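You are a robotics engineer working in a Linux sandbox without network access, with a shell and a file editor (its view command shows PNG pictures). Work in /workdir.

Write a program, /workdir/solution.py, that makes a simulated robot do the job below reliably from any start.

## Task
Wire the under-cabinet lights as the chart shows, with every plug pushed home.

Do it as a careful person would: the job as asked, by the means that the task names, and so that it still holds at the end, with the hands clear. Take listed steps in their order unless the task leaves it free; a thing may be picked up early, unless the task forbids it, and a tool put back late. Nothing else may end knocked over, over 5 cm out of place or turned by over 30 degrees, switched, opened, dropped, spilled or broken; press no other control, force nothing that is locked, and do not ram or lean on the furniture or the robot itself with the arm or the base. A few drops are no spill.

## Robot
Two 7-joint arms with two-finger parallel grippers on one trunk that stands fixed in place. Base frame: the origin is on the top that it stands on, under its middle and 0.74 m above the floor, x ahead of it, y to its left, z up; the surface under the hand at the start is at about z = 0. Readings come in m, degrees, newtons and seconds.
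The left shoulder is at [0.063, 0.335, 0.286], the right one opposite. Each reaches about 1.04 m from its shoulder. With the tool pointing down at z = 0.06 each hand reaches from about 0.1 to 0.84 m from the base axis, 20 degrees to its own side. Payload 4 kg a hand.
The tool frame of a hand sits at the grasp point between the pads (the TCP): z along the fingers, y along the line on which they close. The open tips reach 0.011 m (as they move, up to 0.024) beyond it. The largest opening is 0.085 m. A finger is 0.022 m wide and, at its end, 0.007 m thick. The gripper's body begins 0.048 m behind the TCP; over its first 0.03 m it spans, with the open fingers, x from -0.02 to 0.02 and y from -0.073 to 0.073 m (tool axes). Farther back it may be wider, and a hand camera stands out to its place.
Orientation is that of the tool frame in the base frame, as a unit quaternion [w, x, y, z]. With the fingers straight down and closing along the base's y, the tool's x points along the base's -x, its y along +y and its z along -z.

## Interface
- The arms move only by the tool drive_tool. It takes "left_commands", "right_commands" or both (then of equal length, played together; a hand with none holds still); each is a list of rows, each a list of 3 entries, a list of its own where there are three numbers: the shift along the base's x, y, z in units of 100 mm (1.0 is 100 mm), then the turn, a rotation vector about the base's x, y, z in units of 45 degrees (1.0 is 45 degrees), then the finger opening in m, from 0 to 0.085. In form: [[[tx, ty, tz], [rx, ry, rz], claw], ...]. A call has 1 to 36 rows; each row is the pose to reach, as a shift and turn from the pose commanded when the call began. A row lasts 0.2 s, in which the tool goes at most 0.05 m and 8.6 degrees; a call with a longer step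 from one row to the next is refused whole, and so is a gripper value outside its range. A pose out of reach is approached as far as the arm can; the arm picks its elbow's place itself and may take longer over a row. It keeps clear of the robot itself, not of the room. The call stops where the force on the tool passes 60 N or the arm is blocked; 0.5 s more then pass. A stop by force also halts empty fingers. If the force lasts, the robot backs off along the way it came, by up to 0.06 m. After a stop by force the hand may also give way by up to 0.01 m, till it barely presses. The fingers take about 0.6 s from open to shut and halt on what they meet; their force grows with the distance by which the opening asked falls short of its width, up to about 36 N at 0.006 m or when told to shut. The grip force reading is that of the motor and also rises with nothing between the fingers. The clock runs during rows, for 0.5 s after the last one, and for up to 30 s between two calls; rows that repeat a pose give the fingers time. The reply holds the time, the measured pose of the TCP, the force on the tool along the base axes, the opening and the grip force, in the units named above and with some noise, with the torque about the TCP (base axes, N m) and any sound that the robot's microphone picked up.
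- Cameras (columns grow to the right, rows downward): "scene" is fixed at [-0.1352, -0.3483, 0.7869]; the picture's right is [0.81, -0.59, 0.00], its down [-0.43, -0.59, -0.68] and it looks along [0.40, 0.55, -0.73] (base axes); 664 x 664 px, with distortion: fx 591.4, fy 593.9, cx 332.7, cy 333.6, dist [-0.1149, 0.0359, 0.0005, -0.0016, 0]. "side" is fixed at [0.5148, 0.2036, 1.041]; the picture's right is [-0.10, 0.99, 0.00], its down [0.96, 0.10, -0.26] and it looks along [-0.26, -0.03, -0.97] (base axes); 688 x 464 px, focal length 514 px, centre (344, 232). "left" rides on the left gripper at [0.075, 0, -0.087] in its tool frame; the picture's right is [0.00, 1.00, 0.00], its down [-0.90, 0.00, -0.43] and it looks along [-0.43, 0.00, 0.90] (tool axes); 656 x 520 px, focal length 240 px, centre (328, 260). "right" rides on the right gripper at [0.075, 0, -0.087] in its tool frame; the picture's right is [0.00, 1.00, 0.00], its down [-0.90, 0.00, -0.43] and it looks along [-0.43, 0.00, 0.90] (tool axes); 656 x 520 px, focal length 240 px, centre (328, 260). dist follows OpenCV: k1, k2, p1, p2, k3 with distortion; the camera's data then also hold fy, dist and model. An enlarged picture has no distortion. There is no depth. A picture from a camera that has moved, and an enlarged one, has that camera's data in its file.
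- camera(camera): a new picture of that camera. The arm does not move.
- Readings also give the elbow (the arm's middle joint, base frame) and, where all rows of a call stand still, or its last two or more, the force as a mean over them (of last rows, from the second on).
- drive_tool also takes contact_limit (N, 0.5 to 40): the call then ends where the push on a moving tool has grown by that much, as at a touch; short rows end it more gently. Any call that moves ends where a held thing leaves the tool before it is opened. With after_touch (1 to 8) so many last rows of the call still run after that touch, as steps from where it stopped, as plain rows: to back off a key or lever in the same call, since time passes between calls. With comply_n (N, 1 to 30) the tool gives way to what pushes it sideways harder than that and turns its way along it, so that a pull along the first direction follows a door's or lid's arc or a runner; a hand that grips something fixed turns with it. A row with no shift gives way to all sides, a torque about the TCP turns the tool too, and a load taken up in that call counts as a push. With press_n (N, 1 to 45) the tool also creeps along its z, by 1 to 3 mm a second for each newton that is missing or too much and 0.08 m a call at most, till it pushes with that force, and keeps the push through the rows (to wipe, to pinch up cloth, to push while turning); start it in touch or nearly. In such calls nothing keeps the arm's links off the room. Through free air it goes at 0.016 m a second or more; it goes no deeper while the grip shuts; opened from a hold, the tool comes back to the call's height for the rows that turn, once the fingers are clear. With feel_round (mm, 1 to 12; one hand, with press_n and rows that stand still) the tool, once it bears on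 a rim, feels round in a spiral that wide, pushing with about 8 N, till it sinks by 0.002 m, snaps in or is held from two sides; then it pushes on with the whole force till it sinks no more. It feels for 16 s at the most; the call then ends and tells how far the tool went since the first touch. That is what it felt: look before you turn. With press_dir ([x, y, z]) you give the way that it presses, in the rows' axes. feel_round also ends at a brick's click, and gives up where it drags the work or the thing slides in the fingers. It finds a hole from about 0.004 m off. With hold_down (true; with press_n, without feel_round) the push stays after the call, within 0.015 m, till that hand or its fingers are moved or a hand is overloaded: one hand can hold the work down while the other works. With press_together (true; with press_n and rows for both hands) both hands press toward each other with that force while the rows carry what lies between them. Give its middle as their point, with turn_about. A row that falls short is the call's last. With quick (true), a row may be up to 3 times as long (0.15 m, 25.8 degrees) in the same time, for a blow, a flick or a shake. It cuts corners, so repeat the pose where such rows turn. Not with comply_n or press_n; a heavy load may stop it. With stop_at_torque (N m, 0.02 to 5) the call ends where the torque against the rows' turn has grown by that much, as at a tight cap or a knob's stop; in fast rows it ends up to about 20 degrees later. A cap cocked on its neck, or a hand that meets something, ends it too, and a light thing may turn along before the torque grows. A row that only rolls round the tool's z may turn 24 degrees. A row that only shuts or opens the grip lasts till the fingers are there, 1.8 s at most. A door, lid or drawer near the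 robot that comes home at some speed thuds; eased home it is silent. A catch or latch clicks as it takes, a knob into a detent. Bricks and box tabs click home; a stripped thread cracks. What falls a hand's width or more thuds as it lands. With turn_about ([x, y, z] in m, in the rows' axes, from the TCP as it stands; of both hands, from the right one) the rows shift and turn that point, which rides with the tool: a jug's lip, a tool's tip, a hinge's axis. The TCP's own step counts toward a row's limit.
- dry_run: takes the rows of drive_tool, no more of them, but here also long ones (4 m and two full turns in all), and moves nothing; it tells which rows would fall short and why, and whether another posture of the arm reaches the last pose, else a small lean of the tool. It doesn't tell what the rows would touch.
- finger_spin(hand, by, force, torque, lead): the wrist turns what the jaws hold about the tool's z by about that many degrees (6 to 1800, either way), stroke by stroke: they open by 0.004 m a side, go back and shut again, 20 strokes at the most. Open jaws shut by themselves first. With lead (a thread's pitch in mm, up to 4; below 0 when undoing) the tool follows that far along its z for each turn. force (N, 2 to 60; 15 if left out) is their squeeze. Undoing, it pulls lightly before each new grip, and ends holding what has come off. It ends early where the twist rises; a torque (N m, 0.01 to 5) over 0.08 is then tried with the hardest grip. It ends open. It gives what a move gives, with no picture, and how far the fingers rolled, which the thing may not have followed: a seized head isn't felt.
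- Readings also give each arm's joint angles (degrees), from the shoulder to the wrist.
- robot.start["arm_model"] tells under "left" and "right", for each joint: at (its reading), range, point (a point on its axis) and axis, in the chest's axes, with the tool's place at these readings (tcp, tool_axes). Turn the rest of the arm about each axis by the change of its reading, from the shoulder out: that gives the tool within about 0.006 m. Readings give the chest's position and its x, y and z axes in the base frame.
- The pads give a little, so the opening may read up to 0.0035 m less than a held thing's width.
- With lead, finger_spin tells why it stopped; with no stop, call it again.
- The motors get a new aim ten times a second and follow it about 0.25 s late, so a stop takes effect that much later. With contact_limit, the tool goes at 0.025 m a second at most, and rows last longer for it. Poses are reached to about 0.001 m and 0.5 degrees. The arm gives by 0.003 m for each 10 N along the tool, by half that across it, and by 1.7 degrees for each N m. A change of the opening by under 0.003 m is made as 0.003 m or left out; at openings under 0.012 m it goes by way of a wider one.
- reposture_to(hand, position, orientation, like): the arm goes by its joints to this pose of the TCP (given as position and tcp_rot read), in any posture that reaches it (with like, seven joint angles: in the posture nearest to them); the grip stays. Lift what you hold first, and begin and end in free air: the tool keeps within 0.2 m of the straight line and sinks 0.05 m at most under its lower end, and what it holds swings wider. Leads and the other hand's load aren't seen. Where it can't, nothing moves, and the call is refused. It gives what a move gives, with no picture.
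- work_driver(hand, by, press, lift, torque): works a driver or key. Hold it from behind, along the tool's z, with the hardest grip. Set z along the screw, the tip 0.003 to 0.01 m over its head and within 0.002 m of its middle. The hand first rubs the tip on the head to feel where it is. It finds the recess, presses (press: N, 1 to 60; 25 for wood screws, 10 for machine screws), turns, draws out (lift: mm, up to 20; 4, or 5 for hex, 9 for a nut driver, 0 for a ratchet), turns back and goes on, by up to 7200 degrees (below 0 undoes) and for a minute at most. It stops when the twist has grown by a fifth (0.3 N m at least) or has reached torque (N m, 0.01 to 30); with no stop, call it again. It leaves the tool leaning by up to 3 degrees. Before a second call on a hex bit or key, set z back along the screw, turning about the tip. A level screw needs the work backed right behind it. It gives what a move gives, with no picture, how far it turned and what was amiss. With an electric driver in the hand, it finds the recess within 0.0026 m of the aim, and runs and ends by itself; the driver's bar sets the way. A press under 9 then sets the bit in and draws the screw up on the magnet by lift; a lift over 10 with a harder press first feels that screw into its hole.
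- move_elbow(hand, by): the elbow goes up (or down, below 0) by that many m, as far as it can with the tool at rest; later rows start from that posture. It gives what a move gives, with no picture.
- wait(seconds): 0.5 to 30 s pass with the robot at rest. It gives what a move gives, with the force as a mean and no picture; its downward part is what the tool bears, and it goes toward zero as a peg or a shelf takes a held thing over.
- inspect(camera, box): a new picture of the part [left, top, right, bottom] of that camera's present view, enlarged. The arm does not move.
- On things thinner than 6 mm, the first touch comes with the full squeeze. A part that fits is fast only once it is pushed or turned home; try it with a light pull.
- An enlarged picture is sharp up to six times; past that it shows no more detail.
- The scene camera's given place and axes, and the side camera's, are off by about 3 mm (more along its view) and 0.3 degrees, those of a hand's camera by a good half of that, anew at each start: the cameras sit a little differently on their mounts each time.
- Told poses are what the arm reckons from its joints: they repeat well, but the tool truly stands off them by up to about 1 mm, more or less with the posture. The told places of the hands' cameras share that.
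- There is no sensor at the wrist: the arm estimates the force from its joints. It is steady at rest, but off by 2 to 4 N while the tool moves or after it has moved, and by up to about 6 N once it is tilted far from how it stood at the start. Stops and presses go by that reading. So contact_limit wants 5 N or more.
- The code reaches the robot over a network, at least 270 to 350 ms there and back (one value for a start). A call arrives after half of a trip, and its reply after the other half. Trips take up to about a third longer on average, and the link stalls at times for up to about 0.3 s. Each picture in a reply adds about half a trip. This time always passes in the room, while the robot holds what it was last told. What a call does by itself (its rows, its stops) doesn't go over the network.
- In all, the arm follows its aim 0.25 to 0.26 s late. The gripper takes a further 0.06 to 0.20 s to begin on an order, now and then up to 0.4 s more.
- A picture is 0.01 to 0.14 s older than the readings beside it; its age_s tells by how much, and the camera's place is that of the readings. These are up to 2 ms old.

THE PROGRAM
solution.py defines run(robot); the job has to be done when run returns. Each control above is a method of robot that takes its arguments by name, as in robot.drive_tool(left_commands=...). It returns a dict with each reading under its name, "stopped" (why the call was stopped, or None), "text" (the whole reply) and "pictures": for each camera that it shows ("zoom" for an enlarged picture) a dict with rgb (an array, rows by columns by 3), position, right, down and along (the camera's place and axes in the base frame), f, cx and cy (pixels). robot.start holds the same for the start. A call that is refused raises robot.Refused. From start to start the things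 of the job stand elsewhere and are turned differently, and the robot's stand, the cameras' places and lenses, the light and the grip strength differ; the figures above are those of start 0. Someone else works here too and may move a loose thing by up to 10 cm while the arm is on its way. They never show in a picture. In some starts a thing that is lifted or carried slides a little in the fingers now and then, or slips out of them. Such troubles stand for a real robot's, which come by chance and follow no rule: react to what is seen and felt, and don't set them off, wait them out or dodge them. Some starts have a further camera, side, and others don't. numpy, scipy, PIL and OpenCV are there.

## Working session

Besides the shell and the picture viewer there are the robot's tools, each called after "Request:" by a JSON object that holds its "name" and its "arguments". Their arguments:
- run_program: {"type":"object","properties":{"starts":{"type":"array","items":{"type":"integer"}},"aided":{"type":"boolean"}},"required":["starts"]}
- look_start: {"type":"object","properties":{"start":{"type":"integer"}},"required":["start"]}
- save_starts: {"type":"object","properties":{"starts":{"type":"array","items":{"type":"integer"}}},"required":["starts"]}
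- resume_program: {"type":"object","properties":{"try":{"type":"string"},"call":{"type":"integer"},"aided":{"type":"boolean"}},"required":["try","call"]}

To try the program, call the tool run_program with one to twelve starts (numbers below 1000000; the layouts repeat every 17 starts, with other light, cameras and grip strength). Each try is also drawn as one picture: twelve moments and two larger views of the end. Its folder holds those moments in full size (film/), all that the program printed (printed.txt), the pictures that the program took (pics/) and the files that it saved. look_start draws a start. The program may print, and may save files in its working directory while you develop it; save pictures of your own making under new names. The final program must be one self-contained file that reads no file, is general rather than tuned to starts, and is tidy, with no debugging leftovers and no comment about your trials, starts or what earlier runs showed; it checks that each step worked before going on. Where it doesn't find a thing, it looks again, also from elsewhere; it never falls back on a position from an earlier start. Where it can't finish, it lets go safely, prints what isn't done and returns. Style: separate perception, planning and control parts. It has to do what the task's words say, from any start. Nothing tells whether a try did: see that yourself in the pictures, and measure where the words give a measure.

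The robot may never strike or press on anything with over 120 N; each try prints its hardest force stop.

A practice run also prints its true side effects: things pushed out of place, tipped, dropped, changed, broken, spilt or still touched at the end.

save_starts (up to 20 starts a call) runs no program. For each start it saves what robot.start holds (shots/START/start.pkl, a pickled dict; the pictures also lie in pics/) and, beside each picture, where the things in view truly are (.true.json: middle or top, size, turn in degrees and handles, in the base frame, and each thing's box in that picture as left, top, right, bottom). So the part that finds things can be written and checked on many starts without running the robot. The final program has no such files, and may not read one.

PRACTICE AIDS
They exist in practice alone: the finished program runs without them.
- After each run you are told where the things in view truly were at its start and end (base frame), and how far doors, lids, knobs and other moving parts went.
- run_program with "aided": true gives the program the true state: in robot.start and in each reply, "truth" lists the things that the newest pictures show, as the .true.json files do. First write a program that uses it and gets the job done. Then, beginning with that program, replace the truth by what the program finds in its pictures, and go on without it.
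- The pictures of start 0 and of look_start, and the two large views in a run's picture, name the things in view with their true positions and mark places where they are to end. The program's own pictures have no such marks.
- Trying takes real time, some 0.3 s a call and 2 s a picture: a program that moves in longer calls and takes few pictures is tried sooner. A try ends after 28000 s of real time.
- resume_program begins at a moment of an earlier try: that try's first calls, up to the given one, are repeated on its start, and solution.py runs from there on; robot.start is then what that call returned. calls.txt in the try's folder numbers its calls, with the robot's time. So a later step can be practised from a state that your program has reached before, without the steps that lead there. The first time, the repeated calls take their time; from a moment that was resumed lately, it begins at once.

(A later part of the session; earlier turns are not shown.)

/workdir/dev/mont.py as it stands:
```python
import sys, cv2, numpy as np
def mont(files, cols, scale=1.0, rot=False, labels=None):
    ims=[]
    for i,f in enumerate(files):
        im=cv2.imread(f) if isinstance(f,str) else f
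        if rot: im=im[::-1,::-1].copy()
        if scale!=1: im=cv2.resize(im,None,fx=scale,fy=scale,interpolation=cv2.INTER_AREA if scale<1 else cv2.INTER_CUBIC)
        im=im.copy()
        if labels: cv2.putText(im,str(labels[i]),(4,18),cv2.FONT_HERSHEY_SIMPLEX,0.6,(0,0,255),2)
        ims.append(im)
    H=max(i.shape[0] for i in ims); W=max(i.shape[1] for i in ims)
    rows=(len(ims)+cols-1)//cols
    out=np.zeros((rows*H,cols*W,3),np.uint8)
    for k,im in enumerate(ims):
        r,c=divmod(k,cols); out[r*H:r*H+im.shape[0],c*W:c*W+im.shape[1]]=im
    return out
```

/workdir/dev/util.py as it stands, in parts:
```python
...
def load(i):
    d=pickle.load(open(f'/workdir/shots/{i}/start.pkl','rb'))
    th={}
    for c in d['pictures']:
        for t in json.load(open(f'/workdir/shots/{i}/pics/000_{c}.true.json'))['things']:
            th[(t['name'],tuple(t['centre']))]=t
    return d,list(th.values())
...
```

```bash
cd /workdir; cat src/60_plan.py; cat dev/lib.py dev/util.py dev/t_plan.py
```

```text
# =============================================================================
# Planning
# =============================================================================

TRANSIT_HEIGHT = 0.10
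CARRY_RISE = 0.03
LOOK_RISE = 0.05
STAND_OFF = 0.06
SURVEY_HEIGHT, SURVEY_DEPTH = 0.30, -0.135


class ArmModel:
    """An arm as shoulder, elbow and wrist, for judging how well it can follow a path."""

    def __init__(self, model, chest):
        points = np.array(model["point"])
        self.foot = chest.point(points[0])[:2]
        self.shoulder = chest.point(points[1])
        self.upper = np.linalg.norm(points[3] - points[1])
        self.fore = np.linalg.norm(points[5] - points[3])
        self.hand = np.linalg.norm(np.array(model["tcp"]) - points[5])
        self.twist_sign = np.sign(np.dot(model["axis"][6], model["tool_axes"][2]))
        self.board = None
        self.avoid = None

    def wrist(self, pose):
        return pose.origin - self.hand * pose.axes[:, 2]

    def strain(self, poses, twist_now=None):
        """Zero for an easy path, growing toward the joints' ends, infinite beyond them.

        Without twist_now the wrist may be wound either way before the path begins.
        """
        axes = np.array([pose.axes for pose in poses])
        along, across = axes[:, :, 2], axes[:, :, 1]
        wrists = np.array([pose.origin for pose in poses]) - self.hand * along
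        reach = np.linalg.norm(wrists - self.shoulder, axis=1)
        slack = self.upper + self.fore - reach
        if slack.min() < 0.006 or reach.min() < 0.255:
            return np.inf
        line = unit(wrists - self.shoulder)
        run = ((self.upper ** 2 + reach ** 2 - self.fore ** 2) / (2 * reach))[:, None]
        rise = unit(UP - line * line[:, 2:]) * np.sqrt(self.upper ** 2 - run ** 2)
        forearm = unit(line * (reach[:, None] - run) - rise)
        hinge = np.cross(along, forearm)
        bend = np.degrees(np.arccos(np.clip(np.sum(forearm * along, axis=1), -1, 1)))
        outward = np.sum(hinge * unit(np.cross(line, UP)), axis=1) < -0.05
        twist = np.degrees(np.unwrap(np.arctan2(np.sum(np.cross(hinge, across) * along, axis=1),
                                                np.sum(hinge * across, axis=1))))
        anchor = (twist.max() + twist.min()) / 2 if twist_now is None else twist[0] - twist_now
        twist -= 360 * np.round(anchor / 360)
        # Near the end of its twist the arm swings its elbow aside, which must not go past the board.
        swing = np.radians(np.sign(twist) * np.clip(np.abs(twist) - 140, 0, 80))[:, None]
        elbows = self.shoulder + line * run + rise * np.cos(swing) + np.cross(rise, line) * np.sin(swing)
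        if self.board is not None:
            if self.board.local(elbows)[:, 0].max() > max(0.2, self.board.local(self.shoulder)[0] + 0.035):
                return np.inf
        if bend.max() > 113 or bend.min() < 6 or outward.any() or np.abs(twist).max() > 220:
            return np.inf
        excess = [(0.035 - slack.min()) / 0.02, (0.30 - reach.min()) / 0.03, (25 - bend.min()) / 10,
                  (bend.max() - 103) / 8, (np.abs(twist).max() - 140) / 40]
        if self.avoid is not None:
            excess.append((0.32 - np.linalg.norm(wrists[:, :2] - self.avoid[:2], axis=1).min()) / 0.04)
        return float(np.sum(np.maximum(excess, 0) ** 2))

    def sweep(self, start, end, spin=0.0, step=0.04):
        """Poses from start to end that keep the wrist over a straight line."""
        path = interpolate(start, end, step, spin)
        first, last = self.wrist(start), self.wrist(end)
        for share, pose in zip(np.arange(1, len(path) + 1) / len(path), path):
            pose.origin[:2] += (first + share * (last - first) - self.wrist(pose))[:2]
        return path

    def route(self, start, end, spin=0.0):
        """Up to a free height, across, and down to the end."""
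        above_start = start.at_height(max(start.origin[2], TRANSIT_HEIGHT))
        above_end = end.at_height(max(end.origin[2], TRANSIT_HEIGHT))
        path = interpolate(start, above_start, 0.04) if start.origin[2] < TRANSIT_HEIGHT - 0.005 else []
        path += self.sweep(above_start, above_end, spin)
        return path + (interpolate(above_end, end, 0.03) if end.origin[2] < TRANSIT_HEIGHT else [])


def pinch_pose(point, heading, pitch, roll, clearance, opening):
    """The tool pose with the pads about a point, as deep as the table allows."""
    lean, tip = np.radians([pitch, roll])
    corner = FINGER_HALF_WIDTH * abs(np.sin(lean)) + (opening / 2 + FINGER_THICKNESS) * abs(np.sin(tip))
    depth = min((point[2] - clearance - corner) / (np.cos(lean) * np.cos(tip)), 0.0045)
    pose = tool_frame(point, heading, roll, pitch)
    return pose.shifted(pose.axes[:, 2] * (depth - FINGER_REACH))


def plug_grasp(plug, pitch, roll, clearance=0.002):
    """The tool pose that takes a plug by its body, with the fingers clear of its front."""
    lean = np.radians(pitch)
    back = 0.0040 + FINGER_HALF_WIDTH / np.cos(lean) + 0.012 * max(-np.tan(lean), 0.0)
    heading, _, own_pitch = turn_angles(plug.axes)
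    return pinch_pose(plug.point([-back, 0, 0]), heading, pitch + own_pitch, roll, clearance, PLUG_OPENING)


def hold_of(grasp, plug):
    """The plug's pose in the tool's axes once the pads have centred and squared it."""
    hold = grasp.inverse() @ plug
    along = unit(hold.axes[:, 0] * [1, 0, 1])
    across = np.array([0.0, 1.0, 0.0])
    return Frame(hold.origin * [1, 0, 1], np.column_stack([along, across, np.cross(along, across)]))


def seat_pose(board, socket, roll=0.0):
    return board @ frame(socket_place(socket), 0.0, roll)


def before_seat(seat, hold, distance):
    """The tool pose that holds the plug's body this far before the socket."""
    return seat @ frame([-distance, 0, 0]) @ hold.inverse()


def carry_path(arm, grasp, stand_off, step=0.03):
    height = max(grasp.origin[2], stand_off.origin[2]) + CARRY_RISE
    lifted, arrived = grasp.at_height(height), stand_off.at_height(height)
    return (interpolate(grasp, lifted, step) + arm.sweep(lifted, arrived, step=step)
            + interpolate(arrived, stand_off, step))


@dataclass
class Transfer:
    """How one hand takes a plug (pitch, roll) and offers it to a socket (seat_roll)."""
    cost: float
    side: str
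    pitch: float
    roll: float
    seat_roll: float

    def path(self, arm, plug, board, socket):
        grasp = plug_grasp(plug, self.pitch, self.roll)
        seat, hold = seat_pose(board, socket, self.seat_roll), hold_of(grasp, plug)
        return [grasp.shifted(UP * LOOK_RISE), grasp,
                *carry_path(arm, grasp, before_seat(seat, hold, STAND_OFF), 0.08), before_seat(seat, hold, -0.004)]


def plan_transfers(arms, plug, board, socket):
    """All ways to take that plug pose to the socket, the easiest first."""
    crowded = any(0 < abs(y - SOCKETS[socket]) < 0.06 for y in SOCKETS.values())
    seat_rolls = (0, 10, -10, 20, -20) + (() if crowded else (28, -28, 34, -34, 39, -39))
    transfers = []
    for (side, arm), pitch in itertools.product(arms.items(), (0, 8, -8, 15, -15, 22, 30)):
        grasps = {roll: plug_grasp(plug, pitch, roll) for roll in (0, 8, -8)}
        roll = min(grasps, key=lambda roll: arm.strain([grasps[roll]]) + (roll / 5) ** 2)
        if np.isinf(arm.strain([grasps[roll]])):
            continue
        hold = hold_of(grasps[roll], plug)

        def seating_cost(seat_roll):
            seat = seat_pose(board, socket, seat_roll)
            return arm.strain([before_seat(seat, hold, gap) for gap in (STAND_OFF, -0.004)]) + (seat_roll / 25) ** 2

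        transfer = Transfer(0.0, side, pitch, roll, min(seat_rolls, key=seating_cost))
        transfer.cost = (arm.strain(transfer.path(arm, plug, board, socket)) + (pitch / 14) ** 2
                         + (roll / 5) ** 2 + (transfer.seat_roll / 25) ** 2)
        if np.isfinite(transfer.cost):
            transfers.append(transfer)
    return sorted(transfers, key=lambda transfer: transfer.cost)


def park_pose(arm, board):
    """A pose high up and out to the arm's own side, or as far round as the board allows."""
    limit = max(0.1, board.local(arm.shoulder)[0] - 0.03)
    for azimuth in np.sign(arm.shoulder[1]) * np.arange(55.0, -60.0, -5.0):
        place = (arm.shoulder + 0.27 * turn(azimuth)[:, 0]) * [1, 1, 0] + 0.34 * UP
        if board.local(place)[0] <= limit:
            break
    return place, azimuth


def survey_poses(arms, board, y):
    """(cost, side, pose) for looking down on the leads at that place along the board."""
    options = []
    for (side, arm), offset, roll in itertools.product(arms.items(), np.arange(-0.4, 0.41, 0.04), (0, 22, -22)):
        if roll * offset <= 0:
            pose = board @ tool_frame([SURVEY_DEPTH, y + offset, SURVEY_HEIGHT], 0.0, roll)
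            options.append((arm.strain([pose]) + (offset / 0.08) ** 2 + (roll / 22) ** 2, side, pose))
    return sorted((option for option in options if np.isfinite(option[0])), key=lambda option: option[0])


def calibration_poses(arm, board):
    """Poses from which the hand's camera sees the same sockets from different sides."""
    def poses_for(name):
        return [frame(board.point(socket_place(name)), board.heading + swing) @ tool_frame([-back, 0.0, height])
                for swing, back, height in ((-30, 0.035, 0.05), (0, 0.02, 0.13), (0, 0.055, 0.04), (30, 0.035, 0.05))]

    def cost(name):
        company = sum(abs(y - SOCKETS[name]) < 0.045 for y in SOCKETS.values())
        return arm.strain(poses_for(name)) - company

    name = min(SOCKETS, key=cost)
    return name, poses_for(name)


import glob,sys,types,pickle,json,time
def load_src(upto='99'):
    m=types.ModuleType('sol'); sys.modules['sol']=m
    for f in sorted(glob.glob('/workdir/src/*.py')):
        if f.split('/')[-1][:2]<=upto: exec(compile(open(f).read(),f,'exec'),m.__dict__)
    return m
S=load_src()
globals().update({k:v for k,v in S.__dict__.items() if not k.startswith('__')})
from util import load,mont,pic
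np.set_printoptions(precision=4,suppress=True,linewidth=200)
import pickle, json, numpy as np, cv2
from mont import mont
def load(i):
    d=pickle.load(open(f'/workdir/shots/{i}/start.pkl','rb'))
    th={}
    for c in d['pictures']:
        for t in json.load(open(f'/workdir/shots/{i}/pics/000_{c}.true.json'))['things']:
            th[(t['name'],tuple(t['centre']))]=t
    return d,list(th.values())
def project(p,P):
    P=np.asarray(P,float); d=P-np.asarray(p['position'])
    z=d@np.asarray(p['along']); z=np.where(z>1e-3,z,np.nan)
    x=d@np.asarray(p['right'])/z; y=d@np.asarray(p['down'])/z
    if 'dist' in p:
        k1,k2,p1,p2,k3=p['dist'][:5]; r2=x*x+y*y; s=1+k1*r2+k2*r2*r2+k3*r2**3
        x,y=x*s+2*p1*x*y+p2*(r2+2*x*x), y*s+p1*(r2+2*y*y)+2*p2*x*y
    return np.stack([p['f']*x+p['cx'],p.get('fy',p['f'])*y+p['cy']],-1)
def rect(p,o,u,v,w,h,res):
    a,b=np.meshgrid(np.arange(w)*res,np.arange(h)*res)
    P=np.asarray(o)+a[...,None]*np.asarray(u)+b[...,None]*np.asarray(v)
    uv=np.nan_to_num(project(p,P),nan=-10).astype(np.float32)
    return cv2.remap(p['rgb'],uv[...,0]-0.5,uv[...,1]-0.5,cv2.INTER_CUBIC)
def pic(f):
    p=json.load(open(f.replace('.png','.json')))
    p={k:(np.array(v) if isinstance(v,list) else v) for k,v in p.items()}
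    p['rgb']=cv2.imread(f.replace('.json','.png'))[...,::-1].copy(); return p
def ray(p,uv):
    d=(uv[0]-p['cx'])/p['f']*p['right']+(uv[1]-p['cy'])/p['f']*p['down']+p['along']; return d/np.linalg.norm(d)
def tri(obs):
    A=np.zeros((3,3));b=np.zeros(3)
    for p,uv in obs:
        d=ray(p,uv); M=np.eye(3)-np.outer(d,d); A+=M; b+=M@p['position']
    return np.linalg.solve(A,b)
def onz(p,uv,z):
    d=ray(p,uv); return p['position']+d*(z-p['position'][2])/d[2]
from lib import *
def arms_of(d,board):
    chest=Frame(np.array(d['chest position']),np.array(d['chest axes']).T)
    arms={h:ArmModel(d['arm_model'][h],chest) for h in('left','right')}
    for h,o in (('left','right'),('right','left')):
        arms[h].board=board; arms[h].avoid=park_pose(arms[o],board)[0]
    return arms
def true_pose(t):
    return frame(t['centre'],t['yaw']+90)@frame([0.008,0,0])
if __name__=='__main__':
  order=['DRIVER OUT','DIMMER IN','DIMMER OUT','CONTROLLER IN','SINK','CONTROLLER 3','CONTROLLER 1','RANGE','CONTROLLER 2','PANTRY']
  for i in range(17):
    d,th=load(i); board=find_board([View.of(p) for p in d['pictures'].values()]); arms=arms_of(d,board)
    plugs=sorted([t for t in th if 'plug' in t['name']],key=lambda t:(t['name'],-board.local(t['centre'])[1]))
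    t0=time.time(); out=[]
    for t,s in zip(plugs,order):
        T=plan_transfers(arms,true_pose(t),board,s)
        out.append('--' if not T else f'{T[0].side[0]}{T[0].cost:.1f}/{T[0].pitch},{T[0].roll},{T[0].seat_roll}')
    print(i,' '.join(out),round(time.time()-t0,1))
    if i in(0,8,9):
        print('   ',[(h,calibration_poses(a,board)[0],round(a.strain(calibration_poses(a,board)[1]),1),park_pose(a,board)) for h,a in arms.items()])
        print('   ',[(o[1],round(o[0],1),o[2].origin.round(2),tool_angles(o[2]).round()) for o in [survey_poses(arms,board,y)[0] for y in (0.26,0.09,-0.09,-0.2,-0.35)]])
```

```bash
cd /workdir; cat dev/explib2.py dev/e3.py dev/show.py dev/mont.py; ls runs runs/*; python3 dev/t_plan.py 2>&1 | tail -30
```

```text
import pickle
np.set_printoptions(precision=4,suppress=True,linewidth=200)
LOG=open('log.txt','w')
def log(*a): print(*a,file=LOG,flush=True)
class X:
    def __init__(s,robot):
        s.robot=robot; s.r=robot.start; s.pics=[]; s.g={h:0.085 for h in('left','right')}
        s.m={h:ArmModel(robot.start['arm_model'][h],Frame(np.array(s.r['chest position']),np.eye(3))) for h in s.g} if 'arm_model' in robot.start else None
    def pose(s,h):
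        q=s.r[h+'_tcp_rot']; return Frame(np.array(s.r[h+'_position']),Rotation.from_quat([*q[1:],q[0]]).as_matrix())
    def show(s,h,tag=''):
        r=s.r; extra=[l for l in r['text'].split('\n') if not l.startswith(('left_','right_','chest','time','left j','right j'))]
        log(tag,r['time'],r[h+'_position'],tool_angles(s.pose(h)).round(1),'F',r[h+'_force'],'w',r[h+'_gripper_width'],r[h+'_finger_force'],r['stopped'],extra)
        if tag.startswith('J'): log('      J',r[h+'_joint angles'],r[h+'_elbow'],np.round(s.m[h].postures([s.pose(h)]),3).ravel())
    def go(s,h,end,g=None,step=0.04,hold=0,spin=0,tag='',**kw):
        if g is not None: s.g[h]=g
        path=interpolate(s.pose(h),end,step,spin); path+=[path[-1]]*hold; base=s.pose(h)
        while path:
            part,path=path[:20],path[20:]
            rows=[[list((p.origin-base.origin)*10),list(Rotation.from_matrix(p.axes@base.axes.T).as_rotvec(degrees=True)/45),s.g[h]] for p in part]
            s.r=s.robot.drive_tool(**{h+'_commands':rows},**kw); base=part[-1]
            if s.r['stopped']: break
        s.show(h,tag); return s.r
    def rel(s,h,d,n=1,g=None,hold=0,tag='',**kw):
        if g is not None: s.g[h]=g
        d=np.array(d,float)
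        rows=[[list(d*10*k/n),[0,0,0],s.g[h]] for k in list(range(1,n+1))+[n]*hold]
        s.r=s.robot.drive_tool(**{h+'_commands':rows},**kw); s.show(h,tag); return s.r
    def keep(s,h,p,tag):
        p=dict(p); p['tag']=tag; p['hand']=h
        if h in('left','right'): p['tcp']=s.r[h+'_position']; p['q']=s.r[h+'_tcp_rot']; p['w']=s.r[h+'_gripper_width']
        s.pics.append(p); return p
    def cam(s,h,tag=''):
        r=s.robot.camera(camera=h); s.truth=r.get('truth'); return s.keep(h,r['pictures'][h],tag)
    def zoom(s,h,P,z=6,tag=''):
        if h in('left','right'):
            q=s.pose(h).local(P)-[0.075,0,-0.087]
            zz=q@[-0.4312,0,0.9023]; u=328+239.7*q[1]/zz; v=260+239.7*(q@[-0.9023,0,-0.4312])/zz; W,H=656,520
        else:
            c=s.robot.start['pictures'][h]; q=np.array(P)-c['position']; zz=q@c['along']
            u=c['cx']+c['f']*(q@c['right'])/zz; v=c['cy']+c['f']*(q@c['down'])/zz; H,W=c['rgb'].shape[:2]
        w,hh=W/z/2,H/z/2; u=np.clip(u,w,W-w); v=np.clip(v,hh,H-hh)
        r=s.robot.inspect(camera=h,box=[int(u-w),int(v-hh),int(u+w),int(v+hh)]); s.truth=r.get('truth')
        return s.keep(h,r['pictures']['zoom'],tag)
    def near(s,P):
        t=min((t for t in s.truth if 'plug' in t['name']),key=lambda t:np.linalg.norm(np.array(t['centre'])-P)); log('   truth',t['centre'],t['yaw'],t['tilt'],t['foot_top_z']); return t
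    def save(s): pickle.dump(s.pics,open('p.pkl','wb'))
def run(robot):
    x=X(robot)
    # end-on layout: sockets along x at y = 0.081
    x.go('left',tool_frame([0.45,0.05,0.30],90),spin=-360,tag='J left spin')
    x.go('right',tool_frame([0.40,-0.35,0.30],90),spin=-360,tag='J right spin')
    h='left'
    x.go(h,tool_frame([0.60,-0.02,0.25],90),tag='J survey'); x.cam(h,'survey')
    hd=69; G=lambda c,hd,z: tool_frame(np.array([c[0],c[1],z])-0.008*turn(hd)[:,0],hd)
    x.go(h,G([0.712,-0.006],hd,0.07),g=0.02,tag='J hover')
    x.go(h,G([0.712,-0.006],hd,0.027),step=0.02,hold=1,tag='down')
    x.rel(h,[0,0,0],g=0.0,hold=1,tag='grip')
    hold=x.pose(h).inverse()@frame(np.array([0.712,-0.006,0.006])+0.008*turn(hd)[:,0],hd)
    log(hold)
    hold=Frame(np.array([hold.origin[0],0,hold.origin[2]]),FINGERS_DOWN)
    x.go(h,x.pose(h).at_height(0.08),step=0.02,tag='lift')
    S=np.array([0.581+0.332,0.080,0.032])
    pre=lambda d,e=(0,0,0): frame(S+[0,-d,0]+e,90,38)@hold.inverse()
    log(tool_angles(pre(0)),pre(0).axes[:,2])
    x.go(h,pre(0.06).shifted([0,0,0.02]),step=0.02,tag='J carry')
    x.go(h,pre(0.06),step=0.02,hold=1,tag='J pre')
    x.zoom(h,x.pose(h).point([-0.02,0,0.018]),4,'pre'); x.near(S)
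    x.go(h,pre(0.014),step=0.02,hold=1,tag='J pre')
    x.go(h,pre(0.014),step=0.02,hold=1,tag='J pre')
    x.zoom(h,x.pose(h).point([-0.02,0,0.018]),4,'pre'); x.near(S); x.zoom('scene',S,5,'pre')
    for f in (10,18,28,38):
        x.rel(h,[0,0,0],hold=7,press_n=f,press_dir=[0,1,0],tag=f'press{f}')
        x.zoom(h,x.pose(h).point([-0.02,0,0.018]),4,f'press{f}'); x.near(S)
        if 'snap' in x.r['text']: break
    x.rel(h,[0,0,0],hold=2,tag='still')
    x.rel(h,[0,0,0],g=0.019,hold=2,tag='open')
    x.zoom('scene',S,5,'open')
    x.go(h,x.pose(h).shifted(-0.05*x.pose(h).axes[:,2]),step=0.02,tag='J out')
    x.go(h,tool_frame([0.45,0.15,0.32],90),g=0.085,tag='J park')
    h='right'
    x.go(h,tool_frame([0.70,-0.10,0.28],90,25),tag='J survey'); x.cam(h,'survey')
    x.go(h,tool_frame([0.90,-0.10,0.10],180,0,-45),g=0.02,tag='J far'); x.cam(h,'far')
    x.go(h,tool_frame([0.935,-0.10,0.04],180,0,-48),tag='J far'); x.cam(h,'far'); x.cam('scene','far')
    x.save()
import sys,glob
from util import *
run=sorted(glob.glob('../runs/%s*'%sys.argv[1]))[-1]
P=pickle.load(open(run+'/p.pkl','rb'))
sel=eval(sys.argv[2]) if len(sys.argv)>2 and sys.argv[2] else range(len(P))
cols=int(sys.argv[3]) if len(sys.argv)>3 else 4; sc=float(sys.argv[4]) if len(sys.argv)>4 else 0.6
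ims=[(P[i]['rgb'][::-1,::-1,::-1] if P[i]['hand'] in('left','right') else cv2.resize(P[i]['rgb'][...,::-1],None,fx=520/P[i]['rgb'].shape[0],fy=520/P[i]['rgb'].shape[0],interpolation=cv2.INTER_AREA)) for i in sel]
cv2.imwrite('m0.png',mont(ims,cols,sc,labels=[f"{i} {P[i]['tag']}" for i in sel]))
import sys, cv2, numpy as np
def mont(files, cols, scale=1.0, rot=False, labels=None):
    ims=[]
    for i,f in enumerate(files):
        im=cv2.imread(f) if isinstance(f,str) else f
        if rot: im=im[::-1,::-1].copy()
        if scale!=1: im=cv2.resize(im,None,fx=scale,fy=scale,interpolation=cv2.INTER_AREA if scale<1 else cv2.INTER_CUBIC)
        im=im.copy()
        if labels: cv2.putText(im,str(labels[i]),(4,18),cv2.FONT_HERSHEY_SIMPLEX,0.6,(0,0,255),2)
        ims.append(im)
    H=max(i.shape[0] for i in ims); W=max(i.shape[1] for i in ims)
    rows=(len(ims)+cols-1)//cols
    out=np.zeros((rows*H,cols*W,3),np.uint8)
    for k,im in enumerate(ims):
        r,c=divmod(k,cols); out[r*H:r*H+im.shape[0],c*W:c*W+im.shape[1]]=im
    return out
runs:
002_start0
003_start0
004_start0
005_start9

runs/002_start0:
calls.txt
film
film.png
p.pkl
pics
printed.txt
solution.py

runs/003_start0:
calls.txt
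film
film.png
p.pkl
pics
printed.txt
solution.py

runs/004_start0:
calls.txt
film
film.png
p.pkl
pics
printed.txt
solution.py

runs/005_start9:
calls.txt
film
film.png
log.txt
p.pkl
pics
printed.txt
solution.py
0 l0.3/0,0,-10 l2.8/-8,0,10 r0.2/0,0,10 r0.0/0,0,0 r0.0/0,0,0 r0.0/0,0,0 r0.0/0,0,0 l0.0/0,0,0 l0.0/0,0,0 l0.0/0,0,0 0.4
    [('left', 'CONTROLLER 2', 0.6, (array([0.2176, 0.5558, 0.34  ]), np.float64(55.0))), ('right', 'CONTROLLER 1', 0.3, (array([ 0.2164, -0.5562,  0.34  ]), np.float64(-55.0)))]
    [('left', np.float64(0.5), array([0.29, 0.42, 0.3 ]), array([ 1.,  0., -0.])), ('right', np.float64(0.0), array([0.3 , 0.21, 0.3 ]), array([ 1.,  0., -0.])), ('left', np.float64(0.0), array([0.3 , 0.03, 0.3 ]), array([ 1.,  0., -0.])), ('left', np.float64(0.0), array([ 0.3 , -0.08,  0.3 ]), array([ 1.,  0., -0.])), ('left', np.float64(0.0), array([ 0.31, -0.23,  0.3 ]), array([ 1.,  0., -0.]))]
1 r0.0/0,0,0 r0.0/0,0,0 r0.0/0,0,0 r0.0/0,0,0 r0.0/0,0,0 l0.0/0,0,0 l0.0/0,0,0 l0.0/0,0,0 r1.3/-8,0,0 r2.6/-15,0,10 0.4
2 l1.8/-8,0,10 r0.4/-8,0,0 r0.0/0,0,0 r0.0/0,0,0 l0.0/0,0,0 l0.0/0,0,0 l0.0/0,0,0 l0.0/0,0,0 l0.6/-8,0,0 r1.2/-8,0,10 0.4
3 l3.1/-8,0,10 r0.8/-8,0,0 r0.0/0,0,0 r0.0/0,0,0 r0.0/0,0,0 l0.0/0,0,0 l0.0/0,0,0 l0.0/0,0,0 l0.4/-8,0,0 l1.8/-15,0,-20 0.4
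4 r0.4/-8,0,0 r0.0/0,0,0 r0.0/0,0,0 r0.0/0,0,0 r0.0/0,0,0 l0.0/0,0,0 l0.0/0,0,0 l0.0/0,0,0 r1.1/-8,0,0 r2.6/-15,0,10 0.4
5 l2.9/-8,0,10 r0.4/-8,0,0 r0.0/0,0,0 r0.0/0,0,0 r0.0/0,0,0 l0.0/0,0,0 l0.1/0,0,0 l0.0/0,0,0 r1.3/-8,0,0 r2.1/-8,0,10 0.4
6 r0.0/0,0,0 r0.0/0,0,0 r0.0/0,0,0 r0.0/0,0,0 l0.0/0,0,0 l0.0/0,0,0 l0.0/0,0,0 r0.8/-8,0,-10 r2.6/-8,0,-10 r0.7/-8,0,10 0.3
7 l1.3/-8,0,-10 l1.6/-8,0,10 r0.4/0,0,0 r0.0/0,0,0 r0.0/0,0,0 r0.0/0,0,0 l0.0/0,0,0 l0.0/0,0,0 l0.0/0,0,0 l0.3/-8,0,0 0.4
8 r0.1/0,0,0 r0.1/0,0,0 r0.0/0,0,0 r0.0/0,0,0 l0.0/0,0,0 l0.0/0,0,0 l0.0/0,0,0 r1.6/-8,0,-10 r2.8/-8,0,-10 r0.8/-8,0,10 0.4
    [('left', 'CONTROLLER 2', 0.2, (array([0.2169, 0.5561, 0.34  ]), np.float64(55.0))), ('right', 'CONTROLLER 1', 1.0, (array([ 0.2154, -0.5566,  0.34  ]), np.float64(-55.0)))]
    [('right', np.float64(0.0), array([0.3 , 0.18, 0.3 ]), array([-0.,  0., -0.])), ('left', np.float64(0.0), array([0.3 , 0.01, 0.3 ]), array([-0.,  0., -0.])), ('left', np.float64(0.0), array([ 0.3 , -0.17,  0.3 ]), array([-0.,  0., -0.])), ('left', np.float64(0.3), array([ 0.3 , -0.24,  0.3 ]), array([-0.,  0., -0.])), ('right', np.float64(0.2), array([ 0.3 , -0.43,  0.3 ]), array([-0.,  0., -0.]))]
9 l0.0/0,0,0 l0.0/0,0,0 l0.0/0,0,0 l0.0/0,0,0 l0.0/0,0,0 l0.2/0,0,-10 l0.0/0,0,0 r1.6/8,0,-28 -- -- 0.4
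    [('left', 'CONTROLLER 1', 0.0, (array([0.3257, 0.2883, 0.34  ]), np.float64(-10.0))), ('right', 'CONTROLLER 1', 0.7, (array([ 0.2115, -0.5556,  0.34  ]), np.float64(-55.0)))]
    [('left', np.float64(0.0), array([ 0.33, -0.06,  0.3 ]), array([90.,  0., -0.])), ('left', np.float64(0.0), array([ 0.5 , -0.06,  0.3 ]), array([90.,  0., -0.])), ('right', np.float64(1.0), array([ 0.6 , -0.06,  0.3 ]), array([90.,  0., -0.])), ('right', np.float64(1.3), array([ 0.75, -0.06,  0.3 ]), array([ 90., -22.,   0.])), ('right', np.float64(7.2), array([ 0.74, -0.06,  0.3 ]), array([ 90., -22.,   0.]))]
10 l0.0/0,0,0 l0.0/0,0,0 l0.0/0,0,0 l0.0/0,0,0 l0.0/0,0,0 l0.2/0,0,-10 r0.0/0,0,0 r1.6/8,0,-28 r6.4/22,-8,0 -- 0.4
11 l0.0/0,0,0 l0.0/0,0,0 l0.0/0,0,0 l0.0/0,0,0 l0.0/0,0,0 l0.2/0,0,-10 r0.0/0,0,0 r1.6/8,0,-28 -- -- 0.4
12 l2.4/-8,0,10 r0.4/-8,0,0 r0.0/0,0,0 r0.0/0,0,0 r0.0/0,0,0 l0.0/0,0,0 l0.0/0,0,0 l0.0/0,0,0 l0.4/0,0,0 l2.1/15,0,-10 0.4
13 l2.2/-8,0,-10 l0.8/-8,0,10 r0.0/0,0,0 r0.0/0,0,0 r0.0/0,0,0 l0.0/0,0,0 l0.0/0,0,0 l0.0/0,0,0 l0.1/0,0,0 r1.5/-8,0,-10 0.4
14 l0.8/-8,0,-10 l1.0/-8,0,-10 l0.8/-8,0,10 r0.0/0,0,0 r0.0/0,0,0 r0.0/0,0,0 l0.0/0,0,0 l0.0/0,0,0 l0.0/0,0,0 l0.0/0,0,0 0.4
15 l0.8/-8,0,-10 r0.5/0,0,10 r0.0/0,0,0 r0.0/0,0,0 r0.0/0,0,0 l0.0/0,0,0 r0.0/0,0,0 l0.1/0,0,0 l0.3/-8,0,0 r2.4/-8,0,-10 0.5
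16 l2.9/-8,0,10 r0.6/-8,0,0 r0.0/0,0,0 r0.0/0,0,0 l0.0/0,0,0 l0.0/0,0,0 l0.0/0,0,0 l0.5/0,0,0 r2.6/-8,0,0 r0.7/-8,0,10 0.4
```

View /workdir/start0/pics/000_scene.png

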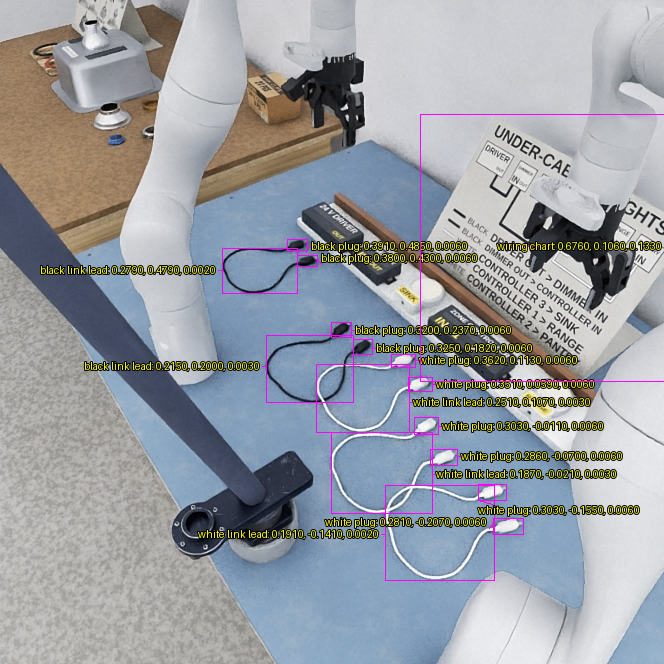

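View /workdir/shots/9/pics/000_side.png

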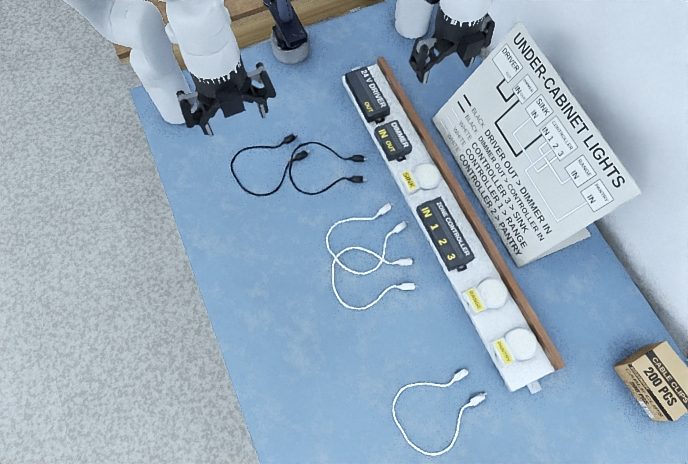

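```bash
cd /workdir; cat runs/005_start9/log.txt | cut -c1-330; cd dev; python3 -c "
import pickle
for r in ('002_start0','003_start0','004_start0','005_start9'):
    P=pickle.load(open('../runs/%s/p.pkl'%r,'rb'))
    print(r,[(i,p.get('tag'),p.get('hand'),round(p['f'])) if isinstance(p,dict) else type(p) for i,p in enumerate(P)])
"; cat ../runs/005_start9/calls.txt | head -20; cat ../runs/005_start9/printed.txt | tail -20
```

```text
J left spin 2.6 [0.4345, 0.1383, 0.316] [-60.7   0.2   0.3] F [-0.6, 0.0, 1.9] w 0.0853 0.1 stopped in row 9 (left hand): the arm was blocked; the commanded pose is now the measured one ['the left upper arm leant on something, up to 19 N', 'stops so far: 1', 'stopped in row 9 (left hand): the arm was blocked; the commanded pose 
      J [-19.0, 39.4, -86.0, 85.2, 39.5, 90.9, 175.8] [0.3041, 0.4259, 0.615] [   0.541   77.635 -147.037]
J right spin 11.0 [0.3995, -0.35, 0.2999] [89.7  0.2  0.2] F [-0.2, 0.0, 0.9] w 0.0853 0.1 None ['stops so far: 1']
      J [-23.5, 6.7, -22.1, 101.4, 2.5, 72.6, -89.5] [0.1008, -0.3539, 0.704] [ 0.473 72.678 87.438]
J survey 15.7 [0.5998, -0.0203, 0.2492] [90.2 -0.   0.2] F [-1.3, 1.1, 0.0] w 0.0853 0.1 None ['stops so far: 1']
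      J [23.5, 55.1, -36.2, 35.4, 29.3, 94.9, 46.3] [0.377, 0.1989, 0.53] [ 0.702 92.914 56.422]
J hover 21.7 [0.7068, -0.0116, 0.0703] [68.7 -0.5  0.1] F [0.5, 0.5, 2.0] w 0.02 0.1 None ['stops so far: 1']
      J [28.2, 81.4, 20.8, 2.2, -20.5, 96.0, 83.9] [0.43, 0.138, 0.3459] [ 0.738 96.85  83.113]
down 24.4 [0.708, -0.0129, 0.0491] [69.2 -0.2 -0.1] F [0.0, 0.5, 1.5] w 0.02 0.1 None ['left hand out of reach, approached as far as the arm can: row 2 (row 2: joint 4 at its end (1 is at the shoulder); short by 0.008 m and 1.0 degrees)', 'stops so far: 1']
grip 26.0 [0.7082, -0.0126, 0.0493] [69.2 -0.3 -0.4] F [0.0, 0.6, 1.4] w 0.0 25.4 None ['stops so far: 1']
Frame(origin=array([-0.0158, -0.001 ,  0.0432]), axes=array([[-1.    , -0.0039,  0.0062],
       [-0.0039,  1.    , -0.0054],
       [-0.0062, -0.0055, -1.    ]]))
lift 27.8 [0.7067, -0.0124, 0.0797] [69.2 -0.7 -0.2] F [0.1, 0.8, 1.1] w 0.0 25.0 None ['stops so far: 1']
[90. 38. -0.] [-0.6157  0.     -0.788 ]
J carry 28.8 [0.7065, -0.012, 0.0792] [69.2 -0.5 -0.2] F [0.1, 0.7, 1.0] w 0.0 25.6 None ['left hand out of reach, approached as far as the arm can: row 1 (row 1: joint 4 at its end (1 is at the shoulder); short by 0.021 m and 4.0 degrees)', 'stops so far: 1']
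      J [28.4, 80.7, 37.2, 2.0, -37.2, 97.1, 83.5] [0.4289, 0.1381, 0.3499] [ 0.738 97.442 82.592]
J pre 30.0 [0.7071, -0.0112, 0.079] [69.2 -0.6 -0.4] F [0.3, 0.2, 0.7] w 0.0 25.0 None ['left hand out of reach, approached as far as the arm can: row 1 (row 1: joint 4 at its end (1 is at the shoulder); short by 0.019 m and 4.0 degrees)', 'stops so far: 1']
      J [28.2, 80.8, 37.1, 1.8, -37.3, 97.2, 83.6] [0.4299, 0.1389, 0.3501] [ 0.738 97.379 82.714]
   truth [0.919, 0.009, 0.006] 8.0 90 [0.0, 0.012]
J pre 31.7 [0.7077, -0.0104, 0.079] [69.2 -0.6 -0.4] F [0.4, 0.9, 0.7] w 0.0 25.0 None ['left hand out of reach, approached as far as the arm can: row 1 (row 1: joint 4 at its end (1 is at the shoulder); short by 0.018 m and 3.0 degrees)', 'stops so far: 1']
      J [28.1, 80.8, 37.1, 1.6, -37.3, 97.2, 83.6] [0.43, 0.1399, 0.3489] [ 0.738 97.377 82.791]
J pre 32.9 [0.7081, -0.0095, 0.0788] [69.2 -0.7 -0.5] F [0.8, 0.6, 0.9] w 0.0 25.0 None ['left hand out of reach, approached as far as the arm can: row 1 (row 1: joint 4 at its end (1 is at the shoulder); short by 0.018 m and 3.0 degrees)', 'stops so far: 1']
      J [28.0, 80.9, 37.1, 1.4, -37.3, 97.3, 83.6] [0.4309, 0.1411, 0.349] [ 0.738 97.267 82.884]
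   truth [0.919, 0.009, 0.006] 8.0 90 [0.0, 0.012]
press10 36.3 [0.7084, 0.0276, 0.0785] [69.2 -0.6 -0.4] F [2.0, 0.6, 0.2] w 0.0 25.3 None ['stops so far: 1']
   truth [0.919, 0.009, 0.006] 8.0 90 [0.0, 0.012]
press18 39.2 [0.7087, 0.0756, 0.0791] [69.2 -0.6 -0.4] F [-0.7, 0.2, 2.3] w 0.0 25.2 None ['stops so far: 1']
   truth [0.919, 0.009, 0.006] 8.0 90 [0.0, 0.012]
press28 42.1 [0.7084, 0.1241, 0.079] [69.2 -0.6 -0.4] F [0.8, 0.1, 1.2] w 0.0 25.1 None ['stops so far: 1']
   truth [0.919, 0.009, 0.006] 8.0 90 [0.0, 0.012]
press38 45.0 [0.7082, 0.1724, 0.0787] [69.2 -0.6 -0.4] F [1.0, 0.4, 2.2] w 0.0 24.6 None ['stops so far: 1']
   truth [0.919, 0.009, 0.006] 8.0 90 [0.0, 0.012]
still 46.9 [0.7082, 0.172, 0.0788] [69.2 -0.6 -0.4] F [0.9, 0.7, 1.9] w 0.0 24.7 None ['stops so far: 1']
open 48.5 [0.7082, 0.172, 0.0788] [69.2 -0.6 -0.4] F [1.0, 0.5, 1.9] w 0.0188 0.1 None ['stops so far: 1']
J out 50.4 [0.7072, 0.173, 0.1294] [69.2 -0.6 -0.4] F [0.6, 1.3, 3.3] w 0.0188 0.0 None ['stops so far: 1']
      J [24.5, 60.0, 34.3, 45.7, -30.2, 80.2, 110.5] [0.3959, 0.184, 0.4929] [ 0.682 76.894 97.026]
J park 53.2 [0.4504, 0.1497, 0.3196] [90.2 -0.3  0.3] F [0.1, 0.2, 1.2] w 0.0853 0.1 None ['stops so far: 1']
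      J [59.3, 20.3, 49.5, 85.6, -15.2, 81.0, 80.6] [0.143, 0.2039, 0.6789] [ 0.551 78.981 64.041]
J survey 56.1 [0.6095, -0.1751, 0.2859] [89.9 16.8 -0.1] F [-1.6, 1.0, 0.1] w 0.0853 0.0 None ['right hand out of reach, approached as far as the arm can: row 8 (row 8: joint 6 at its end (1 is at the shoulder); short by 0.04 m and 3.0 degrees)', 'stops so far: 1']
      J [11.6, 56.5, -11.2, 22.4, 4.5, 117.5, -107.6] [0.404, -0.2651, 0.5192] [  0.725 119.485 105.701]
J far 58.2 [0.6158, -0.1747, 0.2796] [92.5 16.1 -0.8] F [-0.9, 1.1, 0.1] w 0.02 0.0 None ['right hand out of reach, approached as far as the arm can: row 1 (row 1: joint 6 at its end (1 is at the shoulder); short by 0.01 m and 3.0 degrees)', 'stops so far: 1']
      J [13.5, 57.4, -4.2, 21.1, 0.6, 117.5, -103.5] [0.4059, -0.2529, 0.513] [  0.727 119.587 103.055]
J far 60.3 [0.6394, -0.1693, 0.2622] [99.1 13.4 -4.3] F [-1.1, -0.1, -1.4] w 0.02 0.3 None ['right hand out of reach, approached as far as the arm can: row 2 (row 2: joint 6 at its end (1 is at the shoulder); short by 0.012 m and 3.0 degrees)', 'stops so far: 1']
      J [18.0, 61.6, 11.4, 14.1, -7.0, 118.3, -94.3] [0.414, -0.221, 0.4849] [  0.734 121.634  96.294]
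002_start0 [(0, None, None, 240), (1, None, None, 779), (2, None, None, 240), (3, None, None, 779), (4, None, None, 240), (5, None, None, 779), (6, None, None, 240), (7, None, None, 779), (8, None, None, 240)]
003_start0 [(0, 's0', 'left', 1443), (1, 's1', 'left', 1430), (2, 's0', 'left', 1443), (3, 's1', 'left', 1443), (4, 's1', 'left', 1433), (5, 's2', 'left', 1430), (6, 's1', 'left', 1433), (7, 's2', 'left', 1433), (8, 's2', 'left', 1430), (9, 's3', 'left', 1430), (10, 's2', 'left', 1433), (11, 's3', 'left', 1430), (12, 's3', 'left', 1443), (13, 's4', 'left', 1430), (14, 's3', 'left', 1443), (15, 's4', 'left', 1430), (16, 'fingers', 'left', 598), (17, 'fingers', 'left', 1433), (18, 'fingers', 'left', 1433), (19, 's4', 'right', 1433), (20, 's5', 'right', 1430), (21, 's6', 'right', 1430), (22, 's4', 'right', 1433), (23, 's5', 'right', 1433), (24, 's6', 'right', 1433), (25, 's5', 'right', 1443), (26, 's6', 'right', 1430), (27, 's7', 'right', 1443), (28, 's5', 'right', 1433), (29, 's6', 'right', 1433), (30, 's7', 'right', 1433), (31, 's7', 'right', 1430), (32, 's8', 'right', 1443), (33, 's7', 'right', 1433), (34, 's8', 'right', 1433), (35, 's8', 'right', 1443), (36, 's9', 'right', 1443), (37, 's8', 'right', 1443), (38, 's9', 'right', 1443), (39, 'fingers', 'right', 598), (40, 'fingers', 'right', 1433), (41, 'fingers', 'right', 1433)]
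004_start0 [(0, 'grip', 'right', 1199), (1, 'pre', 'right', 1199), (2, 'pre', 'scene', 3477), (3, 'in', 'right', 1199), (4, 'in', 'scene', 3477), (5, 'open', 'right', 1199), (6, '', 'right', 240), (7, 'end', 'scene', 1450)]
005_start9 [(0, 'survey', 'left', 240), (1, 'pre', 'left', 959), (2, 'pre', 'left', 959), (3, 'pre', 'scene', 2592), (4, 'press10', 'left', 959), (5, 'press18', 'left', 959), (6, 'press28', 'left', 959), (7, 'press38', 'left', 959), (8, 'open', 'scene', 2592), (9, 'survey', 'right', 240), (10, 'far', 'right', 240), (11, 'far', 'right', 240), (12, 'far', 'scene', 558)]
1 2.6 s drive_tool
2 7.4 s drive_tool
3 11.0 s drive_tool
4 15.7 s drive_tool
5 16.1 s camera
6 21.7 s drive_tool
7 24.4 s drive_tool
8 26.0 s drive_tool
9 27.8 s drive_tool
10 28.8 s drive_tool
11 30.0 s drive_tool
12 30.4 s inspect
13 31.7 s drive_tool
14 32.9 s drive_tool
15 33.2 s inspect
16 33.7 s inspect
17 36.3 s drive_tool
18 36.6 s inspect
19 39.2 s drive_tool
20 39.5 s inspect
```

```bash
cd /workdir; ls runs/005_start9/pics | head -40; cat runs/005_start9/pics/012*.json; echo; du -sh runs/005_start9; cd dev; python3 - <<'E'
from lib import *
d,th=load(0)
print(d.keys()); print(d['text'][:1500]); print(th[0]); print({k:(v if k!='rgb' else v.shape) for k,v in d['pictures']['left'].items()})
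print(d['arm_model']['left'])
E
```

```text
000_left.json
000_left.png
000_right.json
000_right.png
000_scene.json
000_scene.png
000_side.json
000_side.png
007_left.json
007_left.png
016_zoom.json
016_zoom.png
020_zoom.json
020_zoom.png
021_zoom.json
021_zoom.png
023_zoom.json
023_zoom.png
026_zoom.json
026_zoom.png
028_zoom.json
028_zoom.png
031_zoom.json
031_zoom.png
034_zoom.json
034_zoom.png
040_right.json
040_right.png
042_right.json
042_right.png
044_right.json
044_right.png
045_scene.json
045_scene.png

26M	runs/005_start9
dict_keys(['stopped', 'text', 'time', 'left_position', 'left_tcp_rot', 'left_force', 'left_ft_torque', 'left_gripper_width', 'left_finger_force', 'left_joint angles', 'left_elbow', 'right_position', 'right_tcp_rot', 'right_force', 'right_ft_torque', 'right_gripper_width', 'right_finger_force', 'right_joint angles', 'right_elbow', 'chest position', 'chest axes', 'pictures', 'arm_model'])
time: 0.0
left_position: [0.4467, 0.4415, 0.2665]
left_tcp_rot: [0.001, 0.001, 1.0, 0.002]
left_force: [0.0, 0.0, 0.0]
left_ft_torque: [0.0, 0.0, 0.0]
left_gripper_width: 0.0853
left_finger_force: 0.1
left_joint angles: [32.6, 25.5, 70.8, 98.2, -24.9, 74.2, -136.5]
left_elbow: [0.222, 0.2379, 0.6632]
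right_position: [0.4552, -0.0649, 0.2675]
right_tcp_rot: [0.0, 0.0, 1.0, 0.0]
right_force: [0.0, 0.0, 0.0]
right_ft_torque: [0.0, 0.0, 0.0]
right_gripper_width: 0.0853
right_finger_force: 0.0
right_joint angles: [19.9, 26.3, -21.5, 81.7, 9.7, 73.7, 137.9]
right_elbow: [0.235, -0.2729, 0.664]
chest position: [-0.0002, 0.0001, 0.2859]
chest axes: [[1.0, -0.0002, 0.0], [0.0002, 1.0, 0.0], [0.0, 0.0, 1.0]]
{'name': 'black link lead', 'centre': [0.279, 0.479, 0.002], 'corners': [[0.366, 0.49, 0.006], [0.247, 0.542, 0.002], [0.23, 0.431, 0.002], [0.355, 0.435, 0.006]], 'top_z': 0.006, 'box': [455, 236, 523, 308]}
{'position': array([0.3711, 0.4414, 0.3531]), 'right': array([0.0009, 1.    , 0.0025]), 'down': array([ 0.9018, -0.0019,  0.4319]), 'along': array([ 0.432 ,  0.0018, -0.9018]), 'f': 239.7, 'cx': 328.0, 'cy': 260.0, 'age_s': 0.025, 'rgb': (520, 656, 3)}
{'at': [32.63, 25.48, 70.77, 98.19, -24.88, 74.23, -136.52], 'range': [[-175.0, 175.0], [-126.0, 126.0], [-175.0, 175.0], [2.0, 145.0], [-175.0, 175.0], [-117.0, 117.0], [-175.0, 175.0]], 'point': [[0.06, 0.33, -0.1283], [0.0629, 0.3345, 0.0], [0.1425, 0.2911, 0.19], [0.2222, 0.2376, 0.3773], [0.3716, 0.3708, 0.3187], [0.4459, 0.4407, 0.2902], [0.4462, 0.4411, 0.1227]], 'axis': [[0.0, 0.0, -1.0], [0.5391, 0.8422, 0.0], [0.3623, -0.2319, 0.9028], [-0.5403, 0.737, 0.4061], [0.7001, 0.6615, -0.2689], [-0.6866, 0.7271, 0.0009], [0.0015, 0.0027, -1.0]], 'slides': [False, False, False, False, False, False, False], 'tcp': [0.4464, 0.4414, -0.0193], 'tool_axes': [[-1.0, 0.0021, -0.0015], [0.0021, 1.0, 0.0027], [0.0015, 0.0027, -1.0]]}cat: 'runs/005_start9/pics/012*.json': No such file or directory
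```

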